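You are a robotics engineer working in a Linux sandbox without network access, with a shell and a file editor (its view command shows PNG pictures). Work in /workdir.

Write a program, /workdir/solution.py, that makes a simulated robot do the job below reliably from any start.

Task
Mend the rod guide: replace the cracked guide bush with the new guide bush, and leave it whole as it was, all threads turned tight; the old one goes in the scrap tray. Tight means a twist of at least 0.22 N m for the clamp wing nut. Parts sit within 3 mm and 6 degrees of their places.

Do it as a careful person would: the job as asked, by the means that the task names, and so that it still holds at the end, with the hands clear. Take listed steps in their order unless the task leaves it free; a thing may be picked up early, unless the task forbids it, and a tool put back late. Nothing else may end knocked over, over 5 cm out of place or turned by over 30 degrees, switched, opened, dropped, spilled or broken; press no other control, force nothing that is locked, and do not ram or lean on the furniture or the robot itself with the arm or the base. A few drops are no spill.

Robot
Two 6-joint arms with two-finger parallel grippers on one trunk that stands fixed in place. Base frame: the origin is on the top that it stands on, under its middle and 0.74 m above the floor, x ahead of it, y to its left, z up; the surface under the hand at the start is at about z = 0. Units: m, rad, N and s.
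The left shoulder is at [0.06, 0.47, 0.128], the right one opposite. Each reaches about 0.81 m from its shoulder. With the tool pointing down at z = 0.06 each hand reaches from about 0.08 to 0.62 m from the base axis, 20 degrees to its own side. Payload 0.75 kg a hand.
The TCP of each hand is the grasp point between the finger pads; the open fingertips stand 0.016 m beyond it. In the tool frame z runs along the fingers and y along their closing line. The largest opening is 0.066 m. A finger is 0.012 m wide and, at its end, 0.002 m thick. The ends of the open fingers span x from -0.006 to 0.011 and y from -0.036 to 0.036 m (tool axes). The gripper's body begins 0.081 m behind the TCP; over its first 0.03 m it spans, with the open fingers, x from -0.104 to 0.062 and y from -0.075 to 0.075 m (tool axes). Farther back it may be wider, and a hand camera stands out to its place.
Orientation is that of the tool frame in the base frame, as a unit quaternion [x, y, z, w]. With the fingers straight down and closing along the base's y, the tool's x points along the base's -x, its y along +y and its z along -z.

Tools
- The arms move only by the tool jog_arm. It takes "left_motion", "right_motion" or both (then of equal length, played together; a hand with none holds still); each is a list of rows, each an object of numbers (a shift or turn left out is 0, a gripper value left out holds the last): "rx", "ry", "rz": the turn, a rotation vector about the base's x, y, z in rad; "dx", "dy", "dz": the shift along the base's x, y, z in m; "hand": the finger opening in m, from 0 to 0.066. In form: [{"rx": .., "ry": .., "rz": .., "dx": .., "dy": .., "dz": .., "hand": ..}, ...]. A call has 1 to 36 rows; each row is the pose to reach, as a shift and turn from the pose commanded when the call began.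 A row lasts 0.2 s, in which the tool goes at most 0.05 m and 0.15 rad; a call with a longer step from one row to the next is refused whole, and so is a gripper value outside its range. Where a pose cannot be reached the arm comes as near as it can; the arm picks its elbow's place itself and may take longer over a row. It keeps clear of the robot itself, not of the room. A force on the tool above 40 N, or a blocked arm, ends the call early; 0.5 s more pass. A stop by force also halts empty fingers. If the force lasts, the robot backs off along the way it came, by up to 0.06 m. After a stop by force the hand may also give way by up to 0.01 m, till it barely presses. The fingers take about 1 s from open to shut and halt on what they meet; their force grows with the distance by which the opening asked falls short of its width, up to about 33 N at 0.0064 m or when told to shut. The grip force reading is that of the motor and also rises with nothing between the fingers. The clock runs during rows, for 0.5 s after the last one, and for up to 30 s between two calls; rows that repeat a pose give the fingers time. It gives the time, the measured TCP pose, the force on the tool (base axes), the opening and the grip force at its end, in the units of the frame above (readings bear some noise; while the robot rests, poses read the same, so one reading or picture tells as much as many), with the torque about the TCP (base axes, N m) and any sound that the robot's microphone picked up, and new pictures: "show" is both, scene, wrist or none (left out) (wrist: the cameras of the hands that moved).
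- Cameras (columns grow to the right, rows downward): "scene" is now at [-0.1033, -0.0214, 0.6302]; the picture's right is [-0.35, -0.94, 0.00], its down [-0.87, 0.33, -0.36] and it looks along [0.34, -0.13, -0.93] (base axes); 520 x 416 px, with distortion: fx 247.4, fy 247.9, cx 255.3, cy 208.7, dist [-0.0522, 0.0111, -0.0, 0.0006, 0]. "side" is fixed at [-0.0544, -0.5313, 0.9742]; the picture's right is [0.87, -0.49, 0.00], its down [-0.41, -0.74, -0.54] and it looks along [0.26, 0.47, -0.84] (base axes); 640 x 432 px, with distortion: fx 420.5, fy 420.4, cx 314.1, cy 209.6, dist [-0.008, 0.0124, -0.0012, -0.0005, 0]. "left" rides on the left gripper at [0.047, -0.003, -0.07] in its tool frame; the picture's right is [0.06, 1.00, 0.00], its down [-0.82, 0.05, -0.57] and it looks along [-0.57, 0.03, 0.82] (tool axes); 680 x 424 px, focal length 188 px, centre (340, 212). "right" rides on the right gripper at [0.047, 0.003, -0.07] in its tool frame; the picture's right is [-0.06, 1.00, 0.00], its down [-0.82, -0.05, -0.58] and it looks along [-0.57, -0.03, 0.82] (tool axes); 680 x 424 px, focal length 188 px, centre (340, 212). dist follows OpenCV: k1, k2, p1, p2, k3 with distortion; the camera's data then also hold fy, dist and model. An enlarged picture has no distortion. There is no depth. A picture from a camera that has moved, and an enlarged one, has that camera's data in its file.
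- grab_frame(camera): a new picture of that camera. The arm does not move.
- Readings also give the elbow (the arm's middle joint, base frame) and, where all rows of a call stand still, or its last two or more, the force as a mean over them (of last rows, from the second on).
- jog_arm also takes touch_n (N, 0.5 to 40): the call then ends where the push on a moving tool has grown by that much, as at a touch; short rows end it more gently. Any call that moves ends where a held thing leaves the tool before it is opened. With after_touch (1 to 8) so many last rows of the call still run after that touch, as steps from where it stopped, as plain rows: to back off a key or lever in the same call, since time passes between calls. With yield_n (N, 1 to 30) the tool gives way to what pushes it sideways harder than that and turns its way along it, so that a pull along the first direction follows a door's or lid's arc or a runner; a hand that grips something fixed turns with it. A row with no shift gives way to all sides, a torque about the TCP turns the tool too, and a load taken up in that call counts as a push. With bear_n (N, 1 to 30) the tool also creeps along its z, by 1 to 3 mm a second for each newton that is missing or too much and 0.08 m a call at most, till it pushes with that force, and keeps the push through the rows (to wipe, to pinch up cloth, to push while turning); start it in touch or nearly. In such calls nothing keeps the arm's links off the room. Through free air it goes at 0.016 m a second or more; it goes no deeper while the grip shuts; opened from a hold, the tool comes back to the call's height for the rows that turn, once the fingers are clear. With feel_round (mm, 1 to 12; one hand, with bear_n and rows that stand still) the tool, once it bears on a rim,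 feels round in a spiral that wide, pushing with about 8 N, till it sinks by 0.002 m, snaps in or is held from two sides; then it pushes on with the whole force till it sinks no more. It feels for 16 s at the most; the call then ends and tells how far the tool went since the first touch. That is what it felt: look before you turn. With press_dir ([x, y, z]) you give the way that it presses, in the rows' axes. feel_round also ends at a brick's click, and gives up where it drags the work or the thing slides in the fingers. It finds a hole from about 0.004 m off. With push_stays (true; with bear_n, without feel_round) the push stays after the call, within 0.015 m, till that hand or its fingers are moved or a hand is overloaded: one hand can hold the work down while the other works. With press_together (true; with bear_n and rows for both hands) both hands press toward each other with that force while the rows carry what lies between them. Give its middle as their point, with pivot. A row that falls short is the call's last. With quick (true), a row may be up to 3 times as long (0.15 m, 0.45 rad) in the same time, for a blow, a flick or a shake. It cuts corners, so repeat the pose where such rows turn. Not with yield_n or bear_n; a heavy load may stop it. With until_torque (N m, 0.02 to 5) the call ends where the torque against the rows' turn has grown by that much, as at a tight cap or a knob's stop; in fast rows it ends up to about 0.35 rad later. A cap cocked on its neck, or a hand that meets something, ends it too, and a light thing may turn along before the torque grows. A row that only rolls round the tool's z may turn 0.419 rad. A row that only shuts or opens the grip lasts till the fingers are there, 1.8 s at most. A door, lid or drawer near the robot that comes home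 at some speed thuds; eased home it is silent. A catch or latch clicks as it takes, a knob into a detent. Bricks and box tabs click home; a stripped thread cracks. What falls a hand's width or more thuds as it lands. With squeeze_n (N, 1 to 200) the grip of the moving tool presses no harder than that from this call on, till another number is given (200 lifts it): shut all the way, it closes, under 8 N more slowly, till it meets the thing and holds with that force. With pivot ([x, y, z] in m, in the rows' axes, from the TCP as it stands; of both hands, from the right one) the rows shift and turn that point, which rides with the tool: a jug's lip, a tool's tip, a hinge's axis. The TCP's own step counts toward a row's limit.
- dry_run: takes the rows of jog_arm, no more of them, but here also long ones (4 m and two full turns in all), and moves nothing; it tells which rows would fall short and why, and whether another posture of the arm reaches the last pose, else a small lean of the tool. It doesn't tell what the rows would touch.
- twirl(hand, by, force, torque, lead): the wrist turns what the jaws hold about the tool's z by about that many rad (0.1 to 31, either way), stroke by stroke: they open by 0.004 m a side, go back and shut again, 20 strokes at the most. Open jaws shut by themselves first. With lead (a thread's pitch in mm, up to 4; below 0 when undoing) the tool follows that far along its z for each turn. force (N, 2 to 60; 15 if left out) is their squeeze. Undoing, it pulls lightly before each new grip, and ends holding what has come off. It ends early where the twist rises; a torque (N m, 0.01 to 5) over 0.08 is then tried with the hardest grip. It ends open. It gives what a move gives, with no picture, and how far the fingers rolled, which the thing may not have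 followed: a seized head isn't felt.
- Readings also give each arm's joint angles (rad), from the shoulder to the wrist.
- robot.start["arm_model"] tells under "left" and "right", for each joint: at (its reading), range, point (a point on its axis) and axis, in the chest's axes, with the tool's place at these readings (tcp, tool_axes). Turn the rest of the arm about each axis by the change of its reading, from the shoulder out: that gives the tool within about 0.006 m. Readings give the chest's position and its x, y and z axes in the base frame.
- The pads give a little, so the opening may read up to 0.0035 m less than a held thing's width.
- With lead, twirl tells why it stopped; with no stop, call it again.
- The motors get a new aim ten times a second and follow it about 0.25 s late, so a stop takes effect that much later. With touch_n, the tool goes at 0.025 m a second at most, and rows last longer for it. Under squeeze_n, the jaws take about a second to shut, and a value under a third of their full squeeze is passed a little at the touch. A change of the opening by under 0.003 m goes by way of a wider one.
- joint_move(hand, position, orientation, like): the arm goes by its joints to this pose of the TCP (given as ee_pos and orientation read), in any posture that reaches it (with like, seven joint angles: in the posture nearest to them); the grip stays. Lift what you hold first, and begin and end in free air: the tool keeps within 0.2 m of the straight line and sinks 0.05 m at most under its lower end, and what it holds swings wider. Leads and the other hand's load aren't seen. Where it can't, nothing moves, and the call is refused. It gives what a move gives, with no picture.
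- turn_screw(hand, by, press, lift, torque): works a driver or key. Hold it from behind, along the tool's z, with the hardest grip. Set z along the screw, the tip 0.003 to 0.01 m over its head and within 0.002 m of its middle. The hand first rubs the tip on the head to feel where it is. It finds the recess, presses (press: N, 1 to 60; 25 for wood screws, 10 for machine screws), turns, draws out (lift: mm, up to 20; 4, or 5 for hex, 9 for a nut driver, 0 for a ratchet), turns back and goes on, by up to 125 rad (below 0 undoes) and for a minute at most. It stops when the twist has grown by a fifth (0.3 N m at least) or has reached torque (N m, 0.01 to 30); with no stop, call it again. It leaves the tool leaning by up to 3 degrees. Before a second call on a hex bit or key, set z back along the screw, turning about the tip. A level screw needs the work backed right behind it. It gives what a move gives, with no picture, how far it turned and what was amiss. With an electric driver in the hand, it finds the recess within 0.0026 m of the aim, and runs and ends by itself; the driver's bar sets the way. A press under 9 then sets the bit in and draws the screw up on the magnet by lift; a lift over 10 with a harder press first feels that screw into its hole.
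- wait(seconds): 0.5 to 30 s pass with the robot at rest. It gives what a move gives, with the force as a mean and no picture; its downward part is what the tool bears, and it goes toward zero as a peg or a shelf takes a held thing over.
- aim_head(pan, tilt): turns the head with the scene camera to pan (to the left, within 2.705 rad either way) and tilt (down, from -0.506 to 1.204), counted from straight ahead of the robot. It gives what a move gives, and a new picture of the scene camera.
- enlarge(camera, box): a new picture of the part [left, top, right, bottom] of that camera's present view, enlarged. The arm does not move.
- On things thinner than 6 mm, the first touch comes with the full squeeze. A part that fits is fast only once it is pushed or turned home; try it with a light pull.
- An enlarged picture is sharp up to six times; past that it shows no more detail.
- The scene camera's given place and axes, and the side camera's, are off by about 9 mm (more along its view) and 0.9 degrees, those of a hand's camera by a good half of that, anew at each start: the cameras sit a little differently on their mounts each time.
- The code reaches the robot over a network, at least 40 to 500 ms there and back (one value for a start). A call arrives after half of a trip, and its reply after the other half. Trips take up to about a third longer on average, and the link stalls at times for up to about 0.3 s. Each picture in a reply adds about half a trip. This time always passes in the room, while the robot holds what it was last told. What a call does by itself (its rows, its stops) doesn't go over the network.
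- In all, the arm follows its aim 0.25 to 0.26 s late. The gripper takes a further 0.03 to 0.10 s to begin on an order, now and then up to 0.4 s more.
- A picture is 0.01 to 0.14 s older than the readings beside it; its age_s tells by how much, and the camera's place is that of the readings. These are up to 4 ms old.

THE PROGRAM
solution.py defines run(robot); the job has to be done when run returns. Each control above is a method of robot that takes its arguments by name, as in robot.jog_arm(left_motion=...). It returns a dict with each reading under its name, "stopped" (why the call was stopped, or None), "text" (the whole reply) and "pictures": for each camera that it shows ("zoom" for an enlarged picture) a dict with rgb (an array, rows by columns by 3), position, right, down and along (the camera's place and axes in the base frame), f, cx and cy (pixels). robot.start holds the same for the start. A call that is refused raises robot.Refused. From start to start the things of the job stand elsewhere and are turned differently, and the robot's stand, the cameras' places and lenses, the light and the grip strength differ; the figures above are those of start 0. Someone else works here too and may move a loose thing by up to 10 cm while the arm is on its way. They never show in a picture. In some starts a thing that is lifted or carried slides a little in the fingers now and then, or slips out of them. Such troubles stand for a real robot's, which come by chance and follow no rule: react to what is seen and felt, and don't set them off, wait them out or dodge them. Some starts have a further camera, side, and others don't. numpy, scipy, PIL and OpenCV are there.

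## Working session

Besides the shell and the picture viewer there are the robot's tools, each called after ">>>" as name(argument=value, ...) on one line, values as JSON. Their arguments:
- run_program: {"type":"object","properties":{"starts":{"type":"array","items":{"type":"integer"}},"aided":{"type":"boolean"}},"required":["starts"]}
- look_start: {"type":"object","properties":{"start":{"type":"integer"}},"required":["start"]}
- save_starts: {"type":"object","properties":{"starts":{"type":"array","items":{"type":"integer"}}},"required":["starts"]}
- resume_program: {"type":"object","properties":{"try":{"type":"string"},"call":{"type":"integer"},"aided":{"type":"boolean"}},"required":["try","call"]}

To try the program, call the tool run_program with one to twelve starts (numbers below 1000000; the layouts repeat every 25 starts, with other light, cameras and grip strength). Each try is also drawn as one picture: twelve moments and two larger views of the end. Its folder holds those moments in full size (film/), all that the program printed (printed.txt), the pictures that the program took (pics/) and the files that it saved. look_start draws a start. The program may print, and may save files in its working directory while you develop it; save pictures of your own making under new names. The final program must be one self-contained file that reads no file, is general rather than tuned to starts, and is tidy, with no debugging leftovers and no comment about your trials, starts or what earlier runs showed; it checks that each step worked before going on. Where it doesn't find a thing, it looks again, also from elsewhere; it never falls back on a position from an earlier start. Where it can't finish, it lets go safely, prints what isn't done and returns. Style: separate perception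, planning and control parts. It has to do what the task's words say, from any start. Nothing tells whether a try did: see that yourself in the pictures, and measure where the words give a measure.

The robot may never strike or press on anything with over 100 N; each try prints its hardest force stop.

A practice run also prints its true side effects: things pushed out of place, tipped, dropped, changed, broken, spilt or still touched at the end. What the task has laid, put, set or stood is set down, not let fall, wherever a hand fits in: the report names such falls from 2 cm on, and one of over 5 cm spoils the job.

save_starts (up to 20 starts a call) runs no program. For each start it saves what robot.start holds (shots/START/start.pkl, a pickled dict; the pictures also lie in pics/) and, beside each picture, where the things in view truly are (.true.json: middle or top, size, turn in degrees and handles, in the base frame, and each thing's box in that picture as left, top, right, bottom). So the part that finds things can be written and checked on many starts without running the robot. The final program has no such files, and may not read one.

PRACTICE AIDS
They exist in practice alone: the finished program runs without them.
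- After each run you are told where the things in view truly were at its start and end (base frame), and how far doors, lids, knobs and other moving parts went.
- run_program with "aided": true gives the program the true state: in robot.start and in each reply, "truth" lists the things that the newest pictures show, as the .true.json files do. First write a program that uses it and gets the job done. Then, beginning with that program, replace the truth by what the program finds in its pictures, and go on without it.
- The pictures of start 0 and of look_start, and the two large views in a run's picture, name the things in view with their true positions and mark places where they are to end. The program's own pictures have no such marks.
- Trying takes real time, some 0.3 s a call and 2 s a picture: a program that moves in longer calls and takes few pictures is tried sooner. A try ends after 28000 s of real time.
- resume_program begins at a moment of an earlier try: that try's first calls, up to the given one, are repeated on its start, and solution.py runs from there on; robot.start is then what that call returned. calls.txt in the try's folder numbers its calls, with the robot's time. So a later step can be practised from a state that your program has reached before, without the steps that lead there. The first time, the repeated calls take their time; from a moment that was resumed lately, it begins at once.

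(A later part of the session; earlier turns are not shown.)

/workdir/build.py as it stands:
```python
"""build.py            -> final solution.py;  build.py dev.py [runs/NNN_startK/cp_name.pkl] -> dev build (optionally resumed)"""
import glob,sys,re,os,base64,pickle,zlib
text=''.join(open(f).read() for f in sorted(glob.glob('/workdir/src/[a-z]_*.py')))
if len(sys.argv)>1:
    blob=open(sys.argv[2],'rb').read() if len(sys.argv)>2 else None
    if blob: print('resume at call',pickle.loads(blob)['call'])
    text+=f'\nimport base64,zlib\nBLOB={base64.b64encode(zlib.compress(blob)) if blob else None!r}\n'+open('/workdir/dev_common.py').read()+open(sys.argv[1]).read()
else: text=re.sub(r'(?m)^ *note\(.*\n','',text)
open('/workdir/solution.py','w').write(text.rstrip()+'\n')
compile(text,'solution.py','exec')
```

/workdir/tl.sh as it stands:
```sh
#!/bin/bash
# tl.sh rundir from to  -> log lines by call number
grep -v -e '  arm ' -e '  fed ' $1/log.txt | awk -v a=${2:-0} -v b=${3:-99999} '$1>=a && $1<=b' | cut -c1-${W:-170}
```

```bash
cd /workdir; ls runs/025_start127 | head; head -c 900 runs/025_start127/calls.txt; echo; cat runs/025_start127/pics/002_left.json; echo; cat replay.py | head -30; python3 build.py; python3 chk.py; grep -n "note\|print(" solution.py
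```

```text
calls.txt
film
film.png
pics
printed.txt
solution.py
1 4.2 s jog_arm
2 5.8 s jog_arm
3 7.5 s jog_arm
4 9.3 s jog_arm
5 9.5 s enlarge
6 12.9 s jog_arm
7 14.5 s jog_arm
8 16.1 s jog_arm
9 18.0 s jog_arm
10 18.1 s enlarge
11 19.7 s aim_head
12 19.9 s enlarge
13 21.8 s aim_head
14 21.9 s enlarge
15 23.3 s aim_head
16 23.5 s enlarge
17 28.0 s jog_arm
18 31.2 s jog_arm
19 35.4 s jog_arm
20 35.7 s enlarge
21 38.4 s jog_arm
22 41.5 s jog_arm
23 44.7 s jog_arm
24 44.9 s enlarge
25 46.6 s jog_arm
26 47.8 s jog_arm
27 51.2 s jog_arm
28 54.4 s jog_arm
29 57.8 s jog_arm
30 61.0 s jog_arm
31 64.4 s jog_arm
32 67.6 s jog_arm
33 67.8 s enlarge
34 69.1 s jog_arm
35 72.5 s jog_arm
36 75.7 s jog_arm
37 79.1 s jog_arm
38 82.4 s jog_arm
39 85.8 s jog_arm
40 89.0 s jog_arm
41 89.2 s enlarge
42 90.5 s jog_arm
43 93.9 s jog_arm
44 97.3 s jog_arm
45 100.7 s jog_arm
46 103.9 s jog_arm
47 107.3 s jog_arm
48 110.7 s jog_arm
49 110.9 s enlarge
50 112.6 s jog_arm
51 11
{"position": [0.1641, 0.3575, 0.2718], "right": [0.665, 0.7467, 0.0098], "down": [0.6097, -0.5504, 0.5703], "along": [0.4313, -0.3733, -0.8214], "f": 188.0, "cx": 340.0, "cy": 212.0, "age_s": 0.036}
"""replay.py solution_copy rundir : re-runs a dev solution on its recorded replies and saves rundir/fits.pkl (every measure/search/sight)."""
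import sys,glob,pickle,os,json,numpy as np
from PIL import Image
sol,run=os.path.abspath(sys.argv[1]),os.path.abspath(sys.argv[2])
L=pickle.load(open(run+'/log.pkl','rb')); files=[f for f in sorted(glob.glob(run+'/pics/*.png')) if not os.path.basename(f).startswith('000_')]
os.makedirs('/tmp/rp',exist_ok=True); os.chdir('/tmp/rp')
G={'__name__':'sol'}; exec(compile(open(sol).read(),sol,'exec'),G); G['PICS']=False
class Done(BaseException): pass
class R:
    start=L[0][2]; Refused=RuntimeError; i=0; k=0
    def __getattr__(s,name):
        def call(**kw):
            s.i+=1
            if s.i>=len(L) or L[s.i][0]!=name: raise Done
            r=dict(L[s.i][2]); r['pictures']=dict(r['pictures'])
            for c in r['pictures']:
                f=files[s.k]; s.k+=1; assert f.endswith(c+'.png'),(f,c)
                r['pictures'][c]={**r['pictures'][c],'rgb':np.array(Image.open(f).convert('RGB')),'file':f}
            return r
        return call
V=G['View']; init=V.__init__
def vinit(s,p): init(s,p); s.file=p.get('file')
V.__init__=vinit
out=[]; B=G['Bench']; robot=R(); KN={id(G[n]):n for n in('BASE','TRAY','ROD','BUSH','OLD_BUSH','CLAMP','NUT')}
def state(b): return [(p.name,KN[id(p.kind)],p.pose if p.holder and (p.holder is not b.guide or b.guide.holder) else None,p.as_built,type(p.holder).__name__) for p in b.parts]
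m=B.measure
def measure(b,view,part,spread):
    rec=dict(call=robot.i,file=view.file,camera=view.camera.copy(),blocked=np.packbits(view.blocked>0),state=state(b),index=b.parts.index(part),spread=spread,truth=L[robot.i][2].get('truth'))
    ok=m(b,view,part,spread); out.append({**rec,'ok':ok,'T':part.pose}); return ok
B.measure=measure
unknown names []
unknown attrs ['Refused']
unused []
long lines []
2291 lines
985:        """Takes note of a part's pose after a search, and of whether it sits on its seat in the guide."""
2219:        """Lets go of what is fixed, takes note of what has been lost, and parks the hands."""
2273:                print(f"While standing clear: {trouble}.")
2288:            print(f"Stopped, because {trouble}. Not done: {'; '.join(name for name, _ in steps[index:])}.")
2290:    print("The rod guide has its new bush, both wing nuts are tight, and the cracked bush is in the tray.")
```

```bash
cd /workdir; cp solution.py tmp/final_028.py; sed -i 's/^STEP=\[0\]; DROPS=.*/STEP=[0]; DROPS=0; LAST=99/' dev1.py; python3 build.py dev1.py; cp -r src tmp/src_028
```

```text
(no output)
```

>>> run_program(starts=[12,13,14,15,16,17,18,19,20,21,22,23])

```text
start 12: the program ran to its end; ended at 600 s after 240 calls; force stops 0; side effects: none; picture: runs/028_start12/film.png
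truly, at the start (base frame, m): rod guide middle [0.261, -0.017, 0.038], turned -54.0 degrees; new guide bush middle [0.154, 0.24, 0.027], turned 176.0 degrees; shift rod middle [0.27, -0.031, 0.042], turned -54.0 degrees; bush clamp middle [0.237, 0.015, 0.051], turned -54.0 degrees; clamp wing nut middle [0.203, -0.01, 0.071], turned -54.0 degrees; clamp wing nut middle [0.271, 0.04, 0.071], turned -54.0 degrees; cracked guide bush middle [0.237, 0.015, 0.042], turned -54.0 degrees; scrap tray top [0.056, -0.247, 0.004], turned -95.0 degrees; rod guide leaflet middle [0.535, -0.017, 0.133], turned -103.0 degrees; first cream parts board middle [0.21, 0.263, 0.013], turned -99.0 degrees; folded work t-shirt middle [0.387, -0.544, 0.029], turned -89.0 degrees; folded work t-shirt middle [0.404, -0.539, 0.009], turned -91.0 degrees; scrap tray middle [0.056, -0.247, 0.015], turned -95.0 degrees
truly, at the end (base frame, m): rod guide middle [0.241, 0.09, 0.038], turned 155.0 degrees; new guide bush middle [0.17, 0.301, 0.027], turned 172.0 degrees; shift rod middle [0.226, 0.097, 0.042], turned 155.0 degrees; bush clamp middle [0.395, 0.16, 0.009], turned -120.0 degrees; clamp wing nut middle [0.108, -0.053, 0.012], turned -166.0 degrees; clamp wing nut middle [0.216, -0.047, 0.012], turned -89.0 degrees; cracked guide bush middle [0.277, 0.073, 0.042], turned 155.0 degrees; scrap tray top [0.056, -0.247, 0.004], turned -95.0 degrees; first cream parts board middle [0.223, 0.307, 0.013], turned -99.0 degrees; scrap tray middle [0.056, -0.247, 0.015], turned -95.0 degrees; folded work t-shirt middle [0.387, -0.544, 0.029], turned -89.0 degrees; folded work t-shirt middle [0.404, -0.539, 0.009], turned -91.0 degrees; blue work t-shirt middle [0.404, 0.607, 0.048],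 its own corners (two of the hem, then the upper outer ends) [[0.42, 0.631, 0.071], [0.314, 0.581, 0.005], [0.39, 0.624, 0.005], [0.468, 0.49, 0.005]], the middle of its top edge [0.419, 0.562, 0.01], 13% lying open; wash basket middle [0.398, 0.6, 0.02], turned -90.0 degrees
gave up: 4 the rod is out of the right arm's reach

start 13: the program ran to its end; ended at 975 s after 470 calls; force stops 0; side effects: none; picture: runs/028_start13/film.png
truly, at the start (base frame, m): rod guide middle [0.237, -0.065, 0.038], turned -62.0 degrees; new guide bush middle [0.19, 0.099, 0.017], turned 179.0 degrees; shift rod middle [0.244, -0.079, 0.042], turned -62.0 degrees; bush clamp middle [0.218, -0.029, 0.051], turned -62.0 degrees; clamp wing nut middle [0.181, -0.049, 0.071], turned -62.0 degrees; clamp wing nut middle [0.255, -0.01, 0.071], turned -62.0 degrees; cracked guide bush middle [0.218, -0.029, 0.042], turned -62.0 degrees; scrap tray top [0.214, -0.283, 0.004], turned -109.0 degrees; blue work t-shirt middle [0.404, 0.557, 0.048], its own corners (two of the hem, then the upper outer ends) [[0.42, 0.581, 0.071], [0.314, 0.531, 0.005], [0.39, 0.574, 0.005], [0.468, 0.44, 0.005]], the middle of its top edge [0.419, 0.512, 0.01], 13% lying open; wash basket middle [0.398, 0.55, 0.02], turned -90.0 degrees; scrap tray middle [0.214, -0.283, 0.015], turned -109.0 degrees; first cream parts board middle [0.187, 0.238, 0.013], turned -97.0 degrees; folded work t-shirt middle [0.387, -0.594, 0.029], turned -89.0 degrees
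truly, at the end (base frame, m): rod guide middle [0.237, -0.065, 0.038], turned -62.0 degrees; new guide bush middle [0.218, -0.029, 0.042], turned 118.0 degrees; shift rod middle [0.244, -0.08, 0.042], turned -62.0 degrees; bush clamp middle [0.218, -0.029, 0.051], turned -62.0 degrees; clamp wing nut middle [0.181, -0.049, 0.071], turned 49.0 degrees; clamp wing nut middle [0.255, -0.01, 0.071], turned 45.0 degrees; cracked guide bush middle [0.221, -0.282, 0.021], turned -19.0 degrees; scrap tray top [0.214, -0.282, 0.004], turned -109.0 degrees; scrap tray middle [0.214, -0.282, 0.015], turned -109.0 degrees; first cream parts board middle [0.187, 0.238, 0.013], turned -97.0 degrees; blue work t-shirt middle [0.404, 0.557, 0.048], its own corners (two of the hem, then the upper outer ends) [[0.42, 0.581, 0.071], [0.314, 0.531, 0.005], [0.39, 0.574, 0.005], [0.468, 0.44, 0.005]], the middle of its top edge [0.419, 0.512, 0.01], 13% lying open; folded work t-shirt middle [0.387, -0.594, 0.029], turned -89.0 degrees; folded work t-shirt middle [0.404, -0.589, 0.009], turned -91.0 degrees; wash basket middle [0.398, 0.55, 0.02], turned -90.0 degrees; rod guide leaflet middle [0.506, 0.025, 0.133], turned -91.0 degrees
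done

start 14: the program ran to its end; ended at 1078 s after 491 calls; force stops 0; side effects: none; picture: runs/028_start14/film.png
truly, at the start (base frame, m): rod guide middle [0.204, -0.031, 0.038], turned -113.0 degrees; new guide bush middle [0.177, 0.144, 0.027], turned -177.0 degrees; shift rod middle [0.198, -0.046, 0.042], turned -113.0 degrees; bush clamp middle [0.22, 0.006, 0.051], turned -113.0 degrees; clamp wing nut middle [0.181, 0.023, 0.071], turned -113.0 degrees; clamp wing nut middle [0.259, -0.01, 0.071], turned -113.0 degrees; cracked guide bush middle [0.22, 0.006, 0.042], turned -113.0 degrees; scrap tray top [0.079, -0.286, 0.004], turned -80.0 degrees; folded work t-shirt middle [0.387, -0.594, 0.029], turned -89.0 degrees; folded work t-shirt middle [0.404, -0.589, 0.009], turned -91.0 degrees; rod guide leaflet middle [0.523, -0.074, 0.133], turned -104.0 degrees; first cream parts board middle [0.111, 0.232, 0.013], turned -88.0 degrees; scrap tray middle [0.079, -0.286, 0.015], turned -80.0 degrees
truly, at the end (base frame, m): rod guide middle [0.204, -0.031, 0.038], turned -113.0 degrees; new guide bush middle [0.22, 0.006, 0.042], turned -113.0 degrees; shift rod middle [0.198, -0.046, 0.042], turned -113.0 degrees; bush clamp middle [0.22, 0.007, 0.051], turned -113.0 degrees; clamp wing nut middle [0.181, 0.023, 0.071], turned -18.0 degrees; clamp wing nut middle [0.259, -0.01, 0.071], turned 27.0 degrees; cracked guide bush middle [0.077, -0.286, 0.021], turned -170.0 degrees; scrap tray top [0.08, -0.286, 0.004], turned -80.0 degrees; scrap tray middle [0.08, -0.286, 0.015], turned -80.0 degrees; first cream parts board middle [0.111, 0.232, 0.013], turned -88.0 degrees; blue work t-shirt middle [0.404, 0.557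, 0.048], its own corners (two of the hem, then the upper outer ends) [[0.42, 0.581, 0.071], [0.314, 0.531, 0.005], [0.39, 0.574, 0.005], [0.468, 0.439, 0.005]], the middle of its top edge [0.419, 0.511, 0.01], 13% lying open; wash basket middle [0.398, 0.55, 0.02], turned -90.0 degrees; folded work t-shirt middle [0.387, -0.594, 0.029], turned -89.0 degrees; folded work t-shirt middle [0.404, -0.589, 0.009], turned -91.0 degrees; rod guide leaflet middle [0.523, -0.074, 0.133], turned -104.0 degrees
done

start 15: the program ran to its end; ended at 955 s after 479 calls; force stops 0; side effects: none; picture: runs/028_start15/film.png
truly, at the start (base frame, m): rod guide middle [0.172, -0.068, 0.038], turned -94.0 degrees; new guide bush middle [0.309, 0.1, 0.017], turned 52.0 degrees; shift rod middle [0.171, -0.084, 0.042], turned -94.0 degrees; bush clamp middle [0.175, -0.028, 0.051], turned -94.0 degrees; clamp wing nut middle [0.133, -0.025, 0.071], turned -94.0 degrees; clamp wing nut middle [0.217, -0.031, 0.071], turned -94.0 degrees; cracked guide bush middle [0.175, -0.028, 0.042], turned -94.0 degrees; scrap tray top [0.096, -0.274, 0.004], turned -89.0 degrees; blue work t-shirt middle [0.404, 0.557, 0.048], its own corners (two of the hem, then the upper outer ends) [[0.42, 0.581, 0.071], [0.314, 0.531, 0.005], [0.39, 0.574, 0.005], [0.468, 0.439, 0.005]], the middle of its top edge [0.419, 0.511, 0.01], 13% lying open; wash basket middle [0.398, 0.55, 0.02], turned -90.0 degrees; folded work t-shirt middle [0.387, -0.594, 0.029], turned -89.0 degrees; folded work t-shirt middle [0.404, -0.589, 0.009], turned -91.0 degrees; scrap tray middle [0.096, -0.274, 0.015], turned -89.0 degrees; first cream parts board middle [0.107, 0.198, 0.013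], turned -93.0 degrees; rod guide leaflet middle [0.529, -0.057, 0.133], turned -79.0 degrees
truly, at the end (base frame, m): rod guide middle [0.172, -0.068, 0.038], turned -94.0 degrees; new guide bush middle [0.175, -0.028, 0.042], turned 86.0 degrees; shift rod middle [0.171, -0.084, 0.042], turned -94.0 degrees; bush clamp middle [0.175, -0.028, 0.051], turned -94.0 degrees; clamp wing nut middle [0.133, -0.025, 0.071], turned 45.0 degrees; clamp wing nut middle [0.217, -0.031, 0.071], turned 59.0 degrees; cracked guide bush middle [0.094, -0.279, 0.021], turned 2.0 degrees; scrap tray top [0.096, -0.274, 0.004], turned -89.0 degrees; scrap tray middle [0.096, -0.274, 0.015], turned -89.0 degrees; first cream parts board middle [0.107, 0.198, 0.013], turned -93.0 degrees; blue work t-shirt middle [0.404, 0.557, 0.048], its own corners (two of the hem, then the upper outer ends) [[0.42, 0.581, 0.071], [0.314, 0.531, 0.005], [0.39, 0.574, 0.005], [0.468, 0.439, 0.005]], the middle of its top edge [0.419, 0.511, 0.01], 13% lying open; wash basket middle [0.398, 0.55, 0.02], turned -90.0 degrees; folded work t-shirt middle [0.387, -0.594, 0.029], turned -89.0 degrees; folded work t-shirt middle [0.404, -0.589, 0.009], turned -91.0 degrees; rod guide leaflet middle [0.529, -0.057, 0.133], turned -79.0 degrees
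done

start 16: the program ran to its end; ended at 1036 s after 510 calls; force stops 0; side effects: none; picture: runs/028_start16/film.png
truly, at the start (base frame, m): rod guide middle [0.219, -0.059, 0.038], turned -73.0 degrees; new guide bush middle [0.321, 0.096, 0.017], turned -85.0 degrees; shift rod middle [0.224, -0.075, 0.042], turned -73.0 degrees; bush clamp middle [0.207, -0.021, 0.051], turned -73.0 degrees; clamp wing nut middle [0.167, -0.034, 0.071], turned -73.0 degrees; clamp wing nut middle [0.247, -0.009, 0.071], turned -73.0 degrees; cracked guide bush middle [0.207, -0.021, 0.042], turned -73.0 degrees; scrap tray top [0.134, -0.292, 0.004], turned -78.0 degrees; rod guide leaflet middle [0.516, -0.122, 0.133], turned -110.0 degrees; first cream parts board middle [0.202, 0.218, 0.013], turned -81.0 degrees; folded work t-shirt middle [0.387, -0.594, 0.029], turned -89.0 degrees; folded work t-shirt middle [0.404, -0.589, 0.009], turned -91.0 degrees; scrap tray middle [0.134, -0.292, 0.015], turned -78.0 degrees
truly, at the end (base frame, m): rod guide middle [0.219, -0.059, 0.038], turned -73.0 degrees; new guide bush middle [0.207, -0.021, 0.042], turned 108.0 degrees; shift rod middle [0.224, -0.075, 0.042], turned -72.0 degrees; bush clamp middle [0.207, -0.02, 0.051], turned -72.0 degrees; clamp wing nut middle [0.167, -0.034, 0.071], turned 38.0 degrees; clamp wing nut middle [0.247, -0.009, 0.071], turned -158.0 degrees; cracked guide bush middle [0.131, -0.286, 0.021], turned 13.0 degrees; scrap tray top [0.135, -0.292, 0.004], turned -77.0 degrees; scrap tray middle [0.135, -0.292, 0.015], turned -77.0 degrees; first cream parts board middle [0.202, 0.218, 0.013], turned -81.0 degrees; blue work t-shirt middle [0.404, 0.557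, 0.048], its own corners (two of the hem, then the upper outer ends) [[0.42, 0.581, 0.071], [0.314, 0.531, 0.005], [0.39, 0.574, 0.005], [0.468, 0.439, 0.005]], the middle of its top edge [0.419, 0.511, 0.01], 13% lying open; wash basket middle [0.398, 0.55, 0.02], turned -90.0 degrees; folded work t-shirt middle [0.387, -0.594, 0.029], turned -89.0 degrees; folded work t-shirt middle [0.404, -0.589, 0.009], turned -91.0 degrees; rod guide leaflet middle [0.516, -0.122, 0.133], turned -110.0 degrees
done

start 17: the program ran to its end; ended at 880 s after 456 calls; force stops 0; side effects: none; picture: runs/028_start17/film.png
truly, at the start (base frame, m): rod guide middle [0.282, -0.089, 0.038], turned -82.0 degrees; new guide bush middle [0.126, 0.02, 0.017], turned 112.0 degrees; shift rod middle [0.284, -0.106, 0.042], turned -82.0 degrees; bush clamp middle [0.276, -0.05, 0.051], turned -82.0 degrees; clamp wing nut middle [0.234, -0.056, 0.071], turned -82.0 degrees; clamp wing nut middle [0.317, -0.044, 0.071], turned -82.0 degrees; cracked guide bush middle [0.276, -0.05, 0.042], turned -82.0 degrees; scrap tray top [0.125, -0.293, 0.004], turned -97.0 degrees; rod guide leaflet middle [0.532, -0.07, 0.133], turned -97.0 degrees; first cream parts board middle [0.143, 0.189, 0.013], turned -86.0 degrees; folded work t-shirt middle [0.387, -0.644, 0.029], turned -89.0 degrees; folded work t-shirt middle [0.404, -0.639, 0.009], turned -91.0 degrees; scrap tray middle [0.125, -0.293, 0.015], turned -97.0 degrees
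truly, at the end (base frame, m): rod guide middle [0.282, -0.089, 0.038], turned -82.0 degrees; new guide bush middle [0.276, -0.049, 0.042], turned 98.0 degrees; shift rod middle [0.284, -0.106, 0.042], turned -82.0 degrees; bush clamp middle [0.276, -0.049, 0.051], turned -82.0 degrees; clamp wing nut middle [0.234, -0.056, 0.071], turned 30.0 degrees; clamp wing nut middle [0.317, -0.044, 0.071], turned 29.0 degrees; cracked guide bush middle [0.127, -0.287, 0.021], turned -7.0 degrees; scrap tray top [0.125, -0.293, 0.004], turned -97.0 degrees; scrap tray middle [0.125, -0.293, 0.015], turned -97.0 degrees; first cream parts board middle [0.143, 0.189, 0.013], turned -86.0 degrees; blue work t-shirt middle [0.404, 0.507, 0.048], its own corners (two of the hem, then the upper outer ends) [[0.42, 0.531, 0.071], [0.314, 0.481, 0.005], [0.39, 0.524, 0.005], [0.468, 0.39, 0.005]], the middle of its top edge [0.419, 0.462, 0.01], 13% lying open; wash basket middle [0.398, 0.5, 0.02], turned -90.0 degrees; folded work t-shirt middle [0.387, -0.644, 0.029], turned -89.0 degrees; folded work t-shirt middle [0.404, -0.639, 0.009], turned -91.0 degrees; rod guide leaflet middle [0.532, -0.07, 0.133], turned -97.0 degrees
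done

start 18: the program ran to its end; ended at 533 s after 190 calls; force stops 0; side effects: none; picture: runs/028_start18/film.png
truly, at the start (base frame, m): rod guide middle [0.176, 0.038, 0.038], turned -78.0 degrees; new guide bush middle [0.034, 0.175, 0.027], turned 7.0 degrees; shift rod middle [0.179, 0.021, 0.042], turned -78.0 degrees; bush clamp middle [0.167, 0.077, 0.051], turned -78.0 degrees; clamp wing nut middle [0.126, 0.068, 0.071], turned -78.0 degrees; clamp wing nut middle [0.208, 0.086, 0.071], turned -78.0 degrees; cracked guide bush middle [0.167, 0.077, 0.042], turned -78.0 degrees; scrap tray top [0.102, -0.257, 0.004], turned -95.0 degrees; rod guide leaflet middle [0.493, 0.106, 0.133], turned -91.0 degrees; first cream parts board middle [0.13, 0.285, 0.013], turned -90.0 degrees; scrap tray middle [0.102, -0.257, 0.015], turned -95.0 degrees
truly, at the end (base frame, m): rod guide middle [0.137, 0.12, 0.038], turned -167.0 degrees; new guide bush middle [0.008, 0.191, 0.017], turned 77.0 degrees; shift rod middle [0.127, 0.117, 0.042], turned -167.0 degrees; bush clamp middle [0.176, 0.129, 0.051], turned -167.0 degrees; clamp wing nut middle [0.281, -0.082, 0.012], turned 72.0 degrees; clamp wing nut middle [0.186, 0.088, 0.071], turned 74.0 degrees; cracked guide bush middle [0.177, 0.129, 0.042], turned -167.0 degrees; scrap tray top [0.102, -0.257, 0.004], turned -95.0 degrees; first cream parts board middle [0.157, 0.39, 0.013], turned -97.0 degrees; scrap tray middle [0.102, -0.257, 0.015], turned -95.0 degrees; folded work t-shirt middle [0.387, -0.544, 0.029], turned -89.0 degrees; folded work t-shirt middle [0.404, -0.539, 0.009], turned -91.0 degrees; rod guide leaflet middle [0.493, 0.106, 0.133], turned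 -91.0 degrees; blue work t-shirt middle [0.418, 0.64, 0.048], its own corners (two of the hem, then the upper outer ends) [[0.437, 0.662, 0.071], [0.326, 0.626, 0.005], [0.407, 0.658, 0.005], [0.467, 0.515, 0.005]], the middle of its top edge [0.428, 0.593, 0.01], 13% lying open; wash basket middle [0.411, 0.635, 0.02], turned -97.0 degrees
gave up: 2 the rod guide is not where it was

start 19: the program ran to its end; ended at 1038 s after 494 calls; force stops 0; side effects: none; picture: runs/028_start19/film.png
truly, at the start (base frame, m): rod guide middle [0.268, -0.064, 0.038], turned -102.0 degrees; new guide bush middle [0.214, 0.188, 0.027], turned -179.0 degrees; shift rod middle [0.264, -0.081, 0.042], turned -102.0 degrees; bush clamp middle [0.276, -0.025, 0.051], turned -102.0 degrees; clamp wing nut middle [0.235, -0.016, 0.071], turned -102.0 degrees; clamp wing nut middle [0.317, -0.034, 0.071], turned -102.0 degrees; cracked guide bush middle [0.276, -0.025, 0.042], turned -102.0 degrees; scrap tray top [0.206, -0.295, 0.004], turned -77.0 degrees; rod guide leaflet middle [0.498, -0.117, 0.133], turned -82.0 degrees; first cream parts board middle [0.212, 0.232, 0.013], turned -85.0 degrees; scrap tray middle [0.206, -0.295, 0.015], turned -77.0 degrees; folded work t-shirt middle [0.387, -0.594, 0.029], turned -89.0 degrees
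truly, at the end (base frame, m): rod guide middle [0.268, -0.064, 0.038], turned -102.0 degrees; new guide bush middle [0.276, -0.025, 0.042], turned -102.0 degrees; shift rod middle [0.264, -0.081, 0.042], turned -102.0 degrees; bush clamp middle [0.276, -0.025, 0.051], turned -102.0 degrees; clamp wing nut middle [0.235, -0.016, 0.071], turned 49.0 degrees; clamp wing nut middle [0.317, -0.034, 0.071], turned 23.0 degrees; cracked guide bush middle [0.217, -0.301, 0.021], turned -77.0 degrees; scrap tray top [0.206, -0.295, 0.004], turned -77.0 degrees; scrap tray middle [0.206, -0.295, 0.015], turned -77.0 degrees; first cream parts board middle [0.212, 0.232, 0.013], turned -85.0 degrees; blue work t-shirt middle [0.404, 0.557, 0.048], its own corners (two of the hem, then the upper outer ends) [[0.42, 0.581, 0.071], [0.314, 0.531, 0.005], [0.39, 0.574, 0.005], [0.468, 0.44, 0.005]], the middle of its top edge [0.419, 0.512, 0.01], 13% lying open; wash basket middle [0.398, 0.55, 0.02], turned -90.0 degrees; folded work t-shirt middle [0.387, -0.594, 0.029], turned -89.0 degrees; rod guide leaflet middle [0.498, -0.117, 0.133], turned -82.0 degrees; folded work t-shirt middle [0.404, -0.589, 0.009], turned -91.0 degrees
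done

start 20: the program ran to its end; ended at 2127 s after 868 calls; force stops 0; side effects: none; picture: runs/028_start20/film.png
truly, at the start (base frame, m): rod guide middle [0.258, -0.011, 0.038], turned -92.0 degrees; new guide bush middle [0.127, 0.016, 0.017], turned -87.0 degrees; shift rod middle [0.257, -0.027, 0.042], turned -92.0 degrees; bush clamp middle [0.259, 0.029, 0.051], turned -92.0 degrees; clamp wing nut middle [0.217, 0.03, 0.071], turned -92.0 degrees; clamp wing nut middle [0.301, 0.028, 0.071], turned -92.0 degrees; cracked guide bush middle [0.259, 0.029, 0.042], turned -92.0 degrees; scrap tray top [0.114, -0.28, 0.004], turned -54.0 degrees; rod guide leaflet middle [0.513, 0.005, 0.133], turned -96.0 degrees; folded work t-shirt middle [0.387, -0.594, 0.029], turned -89.0 degrees; folded work t-shirt middle [0.404, -0.589, 0.009], turned -91.0 degrees; first cream parts board middle [0.097, 0.241, 0.013], turned -88.0 degrees; scrap tray middle [0.114, -0.28, 0.015], turned -54.0 degrees
truly, at the end (base frame, m): rod guide middle [0.254, -0.003, 0.038], turned -116.0 degrees; new guide bush middle [0.272, 0.033, 0.042], turned 64.0 degrees; shift rod middle [0.246, -0.017, 0.042], turned -116.0 degrees; bush clamp middle [0.272, 0.034, 0.051], turned -116.0 degrees; clamp wing nut middle [0.234, 0.051, 0.078], turned -88.0 degrees; clamp wing nut middle [0.305, -0.166, 0.012], turned 62.0 degrees; cracked guide bush middle [0.118, -0.288, 0.021], turned 126.0 degrees; scrap tray top [0.114, -0.28, 0.004], turned -54.0 degrees; scrap tray middle [0.114, -0.28, 0.015], turned -54.0 degrees; first cream parts board middle [0.097, 0.241, 0.013], turned -88.0 degrees; blue work t-shirt middle [0.404, 0.557, 0.048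], its own corners (two of the hem, then the upper outer ends) [[0.42, 0.581, 0.071], [0.314, 0.531, 0.005], [0.39, 0.574, 0.005], [0.468, 0.439, 0.005]], the middle of its top edge [0.419, 0.511, 0.01], 13% lying open; folded work t-shirt middle [0.387, -0.594, 0.029], turned -89.0 degrees; wash basket middle [0.398, 0.55, 0.02], turned -90.0 degrees; folded work t-shirt middle [0.404, -0.589, 0.009], turned -91.0 degrees
gave up: 9 a wing nut was not gripped

start 21: the program ran to its end; ended at 1080 s after 526 calls; force stops 0; side effects: none; picture: runs/028_start21/film.png
truly, at the start (base frame, m): rod guide middle [0.233, -0.043, 0.038], turned -145.0 degrees; new guide bush middle [-0.046, 0.092, 0.017], turned 112.0 degrees; shift rod middle [0.22, -0.053, 0.042], turned -145.0 degrees; bush clamp middle [0.266, -0.02, 0.051], turned -145.0 degrees; clamp wing nut middle [0.241, 0.014, 0.071], turned -145.0 degrees; clamp wing nut middle [0.29, -0.054, 0.071], turned -145.0 degrees; cracked guide bush middle [0.266, -0.02, 0.042], turned -145.0 degrees; scrap tray top [0.151, -0.315, 0.004], turned -115.0 degrees; folded work t-shirt middle [0.387, -0.594, 0.029], turned -89.0 degrees; folded work t-shirt middle [0.404, -0.589, 0.009], turned -91.0 degrees; rod guide leaflet middle [0.507, 0.045, 0.133], turned -93.0 degrees; first cream parts board middle [0.138, 0.245, 0.013], turned -90.0 degrees; scrap tray middle [0.151, -0.315, 0.015], turned -115.0 degrees
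truly, at the end (base frame, m): rod guide middle [0.233, -0.043, 0.038], turned -145.0 degrees; new guide bush middle [0.266, -0.02, 0.042], turned 35.0 degrees; shift rod middle [0.219, -0.053, 0.042], turned -145.0 degrees; bush clamp middle [0.265, -0.02, 0.051], turned -145.0 degrees; clamp wing nut middle [0.241, 0.014, 0.071], turned 54.0 degrees; clamp wing nut middle [0.29, -0.054, 0.071], turned 53.0 degrees; cracked guide bush middle [0.156, -0.316, 0.021], turned 154.0 degrees; scrap tray top [0.151, -0.315, 0.004], turned -115.0 degrees; scrap tray middle [0.151, -0.315, 0.015], turned -115.0 degrees; first cream parts board middle [0.138, 0.245, 0.013], turned -90.0 degrees; blue work t-shirt middle [0.404, 0.557, 0.048], its own corners (two of the hem, then the upper outer ends) [[0.42, 0.581, 0.071], [0.314, 0.531, 0.005], [0.39, 0.574, 0.005], [0.468, 0.439, 0.005]], the middle of its top edge [0.419, 0.511, 0.01], 13% lying open; wash basket middle [0.398, 0.55, 0.02], turned -90.0 degrees; folded work t-shirt middle [0.387, -0.594, 0.029], turned -89.0 degrees; folded work t-shirt middle [0.404, -0.589, 0.009], turned -91.0 degrees; rod guide leaflet middle [0.507, 0.045, 0.133], turned -93.0 degrees
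done

start 22: the program ran to its end; ended at 928 s after 469 calls; force stops 0; side effects: none; picture: runs/028_start22/film.png
truly, at the start (base frame, m): rod guide middle [0.272, -0.072, 0.038], turned -68.0 degrees; new guide bush middle [0.144, 0.135, 0.027], turned 86.0 degrees; shift rod middle [0.278, -0.087, 0.042], turned -68.0 degrees; bush clamp middle [0.257, -0.035, 0.051], turned -68.0 degrees; clamp wing nut middle [0.218, -0.05, 0.071], turned -68.0 degrees; clamp wing nut middle [0.296, -0.019, 0.071], turned -68.0 degrees; cracked guide bush middle [0.257, -0.035, 0.042], turned -68.0 degrees; scrap tray top [0.206, -0.305, 0.004], turned -99.0 degrees; blue work t-shirt middle [0.404, 0.557, 0.048], its own corners (two of the hem, then the upper outer ends) [[0.42, 0.581, 0.071], [0.314, 0.531, 0.005], [0.39, 0.574, 0.005], [0.468, 0.44, 0.005]], the middle of its top edge [0.419, 0.512, 0.01], 13% lying open; wash basket middle [0.398, 0.55, 0.02], turned -90.0 degrees; scrap tray middle [0.206, -0.305, 0.015], turned -99.0 degrees; folded work t-shirt middle [0.387, -0.594, 0.029], turned -89.0 degrees; rod guide leaflet middle [0.499, -0.12, 0.133], turned -93.0 degrees; folded work t-shirt middle [0.404, -0.589, 0.009], turned -91.0 degrees; first cream parts board middle [0.161, 0.207, 0.013], turned -77.0 degrees
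truly, at the end (base frame, m): rod guide middle [0.272, -0.072, 0.038], turned -68.0 degrees; new guide bush middle [0.257, -0.035, 0.042], turned -68.0 degrees; shift rod middle [0.278, -0.088, 0.042], turned -69.0 degrees; bush clamp middle [0.257, -0.034, 0.051], turned -68.0 degrees; clamp wing nut middle [0.218, -0.05, 0.071], turned -158.0 degrees; clamp wing nut middle [0.296, -0.019, 0.071], turned -142.0 degrees; cracked guide bush middle [0.205, -0.299, 0.021], turned -8.0 degrees; scrap tray top [0.207, -0.304, 0.004], turned -99.0 degrees; scrap tray middle [0.207, -0.304, 0.015], turned -99.0 degrees; first cream parts board middle [0.161, 0.207, 0.013], turned -77.0 degrees; blue work t-shirt middle [0.404, 0.557, 0.048], its own corners (two of the hem, then the upper outer ends) [[0.42, 0.581, 0.071], [0.314, 0.531, 0.005], [0.39, 0.574, 0.005], [0.468, 0.44, 0.005]], the middle of its top edge [0.419, 0.512, 0.01], 13% lying open; wash basket middle [0.398, 0.55, 0.02], turned -90.0 degrees; folded work t-shirt middle [0.387, -0.594, 0.029], turned -89.0 degrees; folded work t-shirt middle [0.404, -0.589, 0.009], turned -91.0 degrees; rod guide leaflet middle [0.499, -0.12, 0.133], turned -93.0 degrees
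done

start 23: the program ran to its end; ended at 584 s after 231 calls; force stops 0; side effects: guide bush on the floor; picture: runs/028_start23/film.png
truly, at the start (base frame, m): rod guide middle [0.288, -0.03, 0.038], turned -84.0 degrees; new guide bush middle [0.124, 0.035, 0.017], turned -167.0 degrees; shift rod middle [0.29, -0.046, 0.042], turned -84.0 degrees; bush clamp middle [0.284, 0.01, 0.051], turned -84.0 degrees; clamp wing nut middle [0.242, 0.005, 0.071], turned -84.0 degrees; clamp wing nut middle [0.326, 0.014, 0.071], turned -84.0 degrees; cracked guide bush middle [0.284, 0.01, 0.042], turned -84.0 degrees; scrap tray top [0.064, -0.172, 0.004], turned -97.0 degrees; rod guide leaflet middle [0.515, 0.068, 0.133], turned -93.0 degrees; first cream parts board middle [0.228, 0.257, 0.013], turned -74.0 degrees; scrap tray middle [0.064, -0.172, 0.015], turned -97.0 degrees
truly, at the end (base frame, m): rod guide middle [0.291, 0.063, 0.038], turned 159.0 degrees; new guide bush middle [-0.443, 0.096, -0.722], turned 154.0 degrees; shift rod middle [0.276, 0.07, 0.042], turned 158.0 degrees; bush clamp middle [0.128, -0.058, 0.009], turned -150.0 degrees; clamp wing nut middle [0.127, 0.055, 0.012], turned 43.0 degrees; clamp wing nut middle [0.276, -0.074, 0.012], turned -119.0 degrees; cracked guide bush middle [0.328, 0.049, 0.042], turned 158.0 degrees; scrap tray top [0.064, -0.172, 0.004], turned -97.0 degrees; first cream parts board middle [0.225, 0.284, 0.013], turned -78.0 degrees; scrap tray middle [0.064, -0.172, 0.015], turned -97.0 degrees; folded work t-shirt middle [0.387, -0.544, 0.029], turned -89.0 degrees; folded work t-shirt middle [0.404, -0.539, 0.009], turned -91.0 degrees; blue work t-shirt middle [0.404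, 0.607, 0.048], its own corners (two of the hem, then the upper outer ends) [[0.42, 0.631, 0.071], [0.314, 0.581, 0.005], [0.39, 0.624, 0.005], [0.468, 0.489, 0.005]], the middle of its top edge [0.419, 0.561, 0.01], 13% lying open; wash basket middle [0.398, 0.6, 0.02], turned -90.0 degrees; rod guide leaflet middle [0.515, 0.068, 0.133], turned -93.0 degrees
gave up: 4 the rod is out of the right arm's reach
```

```bash
cd /workdir; for s in 12 18 20 23; do echo "## $s"; grep -E "TROUBLE|=====|STOP" runs/028_start$s/log.txt | cut -c1-150 | head -24; done; W=150 ./tl.sh runs/028_start18 17 75
```

```text
## 12
0 ===== 0 find the things 0.0
18 ===== 1 take the first wing nut off 36.2
73 ===== 2 take the second wing nut off 168.2
80 TROUBLE a wing nut was not gripped
94 TROUBLE a wing nut was not gripped
115 TROUBLE a wing nut was not gripped
119 TROUBLE the rod guide is not where it was
180 ===== 3 take the clamp off 468.0
207 ===== 4 draw the rod back 518.0
208 TROUBLE the rod is out of the right arm's reach
211 TROUBLE the rod is out of the right arm's reach
215 TROUBLE the rod is out of the right arm's reach
219 TROUBLE the rod is out of the right arm's reach
223 TROUBLE the rod is out of the right arm's reach
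227 TROUBLE the rod is out of the right arm's reach
231 TROUBLE the rod is out of the right arm's reach
235 TROUBLE the rod is out of the right arm's reach
## 18
0 ===== 0 find the things 0.0
19 ===== 1 take the first wing nut off 38.8
75 ===== 2 take the second wing nut off 179.2
93 STOP stopped in row 9 (left hand): the held thing left the tool; the commanded pose is now the measured one ['left_gripper_force: 25.1', 'right_wid
93 TROUBLE the left arm was stopped (stopped in row 9 (left hand): the held thing left the tool; the commanded pose is now the measured one)
97 TROUBLE the rod guide is not where it was
115 TROUBLE a wing nut was not gripped
133 TROUBLE a wing nut was not gripped
147 TROUBLE a wing nut was not gripped
169 TROUBLE the rod guide is not where it was
181 TROUBLE a wing nut was not gripped
185 TROUBLE the rod guide is not where it was
## 20
0 ===== 0 find the things 0.0
18 ===== 1 take the first wing nut off 34.2
76 ===== 2 take the second wing nut off 166.1
86 TROUBLE a wing nut is not to be seen on its stud
110 STOP stopped in row 11 (left hand): the held thing left the tool; the commanded pose is now the measured one ['left_gripper_force: 19.3', 'right_w
110 TROUBLE the left arm was stopped (stopped in row 11 (left hand): the held thing left the tool; the commanded pose is now the measured one)
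114 TROUBLE the rod guide is not where it was
187 ===== 3 take the clamp off 452.9
204 TROUBLE the clamp does not come off
241 ===== 4 draw the rod back 550.5
256 ===== 5 put the cracked bush in the tray 574.7
281 ===== 6 fit the new bush 619.0
308 ===== 7 push the rod home 664.5
323 ===== 8 put the clamp on 690.6
357 ===== 9 screw the first wing nut tight 741.2
442 TROUBLE a wing nut was not gripped
535 TROUBLE a wing nut does not get tight
547 TROUBLE a wing nut was not gripped
571 TROUBLE a wing nut was not gripped
647 TROUBLE a wing nut was not gripped
755 TROUBLE a wing nut does not get tight
849 TROUBLE a wing nut does not get tight
863 TROUBLE a wing nut was not gripped
## 23
0 ===== 0 find the things 0.0
19 ===== 1 take the first wing nut off 36.2
71 ===== 2 take the second wing nut off 173.8
81 TROUBLE a wing nut is not to be seen on its stud
107 TROUBLE the rod guide is not where it was
170 ===== 3 take the clamp off 455.3
198 ===== 4 draw the rod back 502.8
198 TROUBLE the rod is out of the right arm's reach
202 TROUBLE the rod is out of the right arm's reach
206 TROUBLE the rod is out of the right arm's reach
210 TROUBLE the rod is out of the right arm's reach
214 TROUBLE the rod is out of the right arm's reach
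218 TROUBLE the rod is out of the right arm's reach
222 TROUBLE the rod is out of the right arm's reach
226 TROUBLE the rod is out of the right arm's reach
17 search new bush 0.77 [26.5 170.59 25.01 0.25 -12.21 -173.13]
18 go right [0.99 -0 0.85 -0.02 0.01 0.02]
18 sight 0.86 294 [-10.74 4.33 -0.7 -0.2 1.36 1.09]
19 go right [-0.45 1.65 -2.3 0.07 0.18 0.13]
19 sight 0.88 350 [-0.64 0.04 1.34 -0.05 0.42 -0.01]
19 truth []
19 ===== 1 take the first wing nut off 38.8
20 go right [1.11 -0.39 4.59 0.01 -0.01 -0.33]
20 sight 0.85 277 [0.67 0.44 0.7 -0.33 -0.12 0.02]
21 measure wing nut 0.86 395 [-0.07 -0.37 0.56 -0.05 -0.39 -0.13]
21 nut at [-0.07 -0.37 59.56 -0.05 -0.39 -0.13]
22 go right [-0.16 -1.17 2.89 0.08 -0.08 0.31]
22 sight 0.9 296 [0.47 -0.55 0.86 -0.33 -0.15 0.11]
23 go right [-0.25 0.02 1.5 0.15 -0.13 0.11]
24 turn 1.24 ([0.7, 5.0, 3.7], [-0.08, 0.0, -0.17], 0.0165, 32.5)
25 sight 0.78 318 [0.29 -0.41 0.59 -0.16 -0.24 -0.05]
26 measure wing nut 0.88 398 [-0.57 0.02 0.7 -0.56 0.18 0.01]
26 nut at [-0.21 -0.53 60.51 -0.59 -0.19 71.19]
27 trim [0.32 -1.23 1.65 -0.18 -0.21 0.26]
28 trim [0.1 0.41 1.58 0.25 -0.19 0.25]
29 turn 3.14 ([-0.8, -9.7, 0.8], [0.22, 0.14, -0.18], 0.0167, 33.0)
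31 turn 3.14 ([-2.6, -13.2, -4.7], [0.25, 0.1, -0.19], 0.0167, 32.9)
33 turn 3.14 ([-1.8, -9.9, -4.1], [0.31, 0.1, -0.18], 0.0165, 32.9)
34 sight 0.77 316 [0.17 -0.09 0.45 -0.11 -0.21 -0.11]
35 measure wing nut 0.9 413 [0.44 -0.11 -0.16 0.25 -0.12 -0.53]
35 nut at [-0.25 -0.38 62.22 0.05 -0.31 -109.78]
36 trim [-0.03 0.26 -2.16 0.31 -0.27 0.15]
37 go right [-0.08 0.32 2.37 0.17 -0.2 0.14]
38 go right [-0.58 -0.78 -0.06 -0.16 -0.05 0.14]
39 turn 3.16 ([-2.2, -12.2, 0.5], [0.15, -0.06, -0.2], 0.017, 33.2)
41 turn 3.14 ([-0.2, 4.8, 2.7], [-0.16, 0.03, -0.17], 0.0168, 32.7)
43 turn 3.14 ([0.6, 7.6, 2.3], [-0.22, 0.14, -0.17], 0.0168, 33.2)
44 sight 0.81 329 [0.4 0.22 0.01 0.03 -0.18 -0.13]
45 measure wing nut 0.91 429 [-0.38 -0.03 -0.29 -0.5 0.15 -0.11]
45 nut at [-0.1 -0.37 63.81 -0.52 -0.18 70.82]
46 turn 3.14 ([0.2, 5.5, 2.8], [-0.3, 0.14, -0.15], 0.0167, 32.9)
48 turn 3.15 ([1.1, 6.4, 2.4], [-0.31, 0.13, -0.18], 0.0167, 32.7)
50 turn 3.13 ([-0.4, -6.4, 0.7], [0.03, 0.08, -0.18], 0.017, 33.3)
51 sight 0.77 310 [0.36 -0.04 0 -0.13 -0.17 0]
52 measure wing nut 0.88 412 [0.4 0.05 -0.03 0.49 -0.16 -0.14]
52 nut at [-0.08 -0.39 65.65 0.18 -0.57 -109.57]
53 go right [-0.32 -0.67 -0.66 -0.11 -0.01 0.12]
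54 turn 3.15 ([0.9, 9.7, 2.5], [-0.19, 0.21, -0.16], 0.0168, 33.6)
56 turn 3.15 ([-0.4, 0.9, 1.3], [-0.3, 0.03, -0.15], 0.017, 33.0)
58 turn 3.12 ([-1.7, -6.4, -0.2], [-0.05, -0.01, -0.12], 0.0167, 33.0)
60 turn 3.15 ([0.0, 1.2, 1.4], [-0.18, 0.11, -0.13], 0.0168, 33.1)
61 go right [0.03 1.53 2.55 0.19 -0.1 0.25]
62 go right [0.94 1.79 -0.75 0.29 -0.23 0.05]
62 feed 0.7 -0.0 ([1.2, 8.8, 0.6], [-0.01, 0.08, 0.11], 0.0168, 33.3)
63 go right [-0.54 1.08 -2.41 0.21 0.18 -0.07]
64 go right [0.53 0.5 -0.84 0.1 -0.12 -0.02]
64 feed 0.8 -0.0 ([-0.1, -2.2, -1.5], [0.06, -0.09, -0.01], 0.0169, 33.2)
65 measure wing nut 0.86 226 [0.92 -1.08 1.71 -0.43 -0.07 4.16]
65 held wing nut [0.34 -0.07 1.49 -0.22 0.01 3.87] 16.9
65 rest False 0.48 [0 0 1 0]
65 place 0.15 [300 6 0 0 0 60] [-0 0 -1]
66 go right [2.26 0.26 0.06 0.19 0.03 -0.06]
66 sight 0.52 55 [0.56 0.9 1.12 0.11 0.11 -0.08]
67 measure wing nut 0.95 329 [-0.06 -0.04 0.04 -0.14 -0.17 0.03]
67 held wing nut [0.28 -0.11 1.53 -0.35 -0.16 3.91] 16.9
68 go right [0.91 -1.91 -2.99 -0.37 0.16 -0.06]
69 go right [0.54 1.73 0.83 0.37 -0.2 -0.03]
70 go right [0.05 0.83 2.6 0.37 -0.2 0.03]
71 go right [-0.02 0.72 7.5 0.47 -0.23 -0]
72 feed 0.2 -7.3 ([5.6, 9.7, -0.1], [-0.11, 0.17, 0.06], 0.0169, 32.8)
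74 go right [-0.31 0.75 -2.25 -0.05 0.16 -0.04]
74 sight 0.6 92 [-5.41 -0.16 -2.64 0.1 0.35 -0.13]
75 measure wing nut 0.9 415 [0.21 0.44 -0.34 0.05 1.23 -0.06]
75 truth []
75 ===== 2 take the second wing nut off 179.2
```

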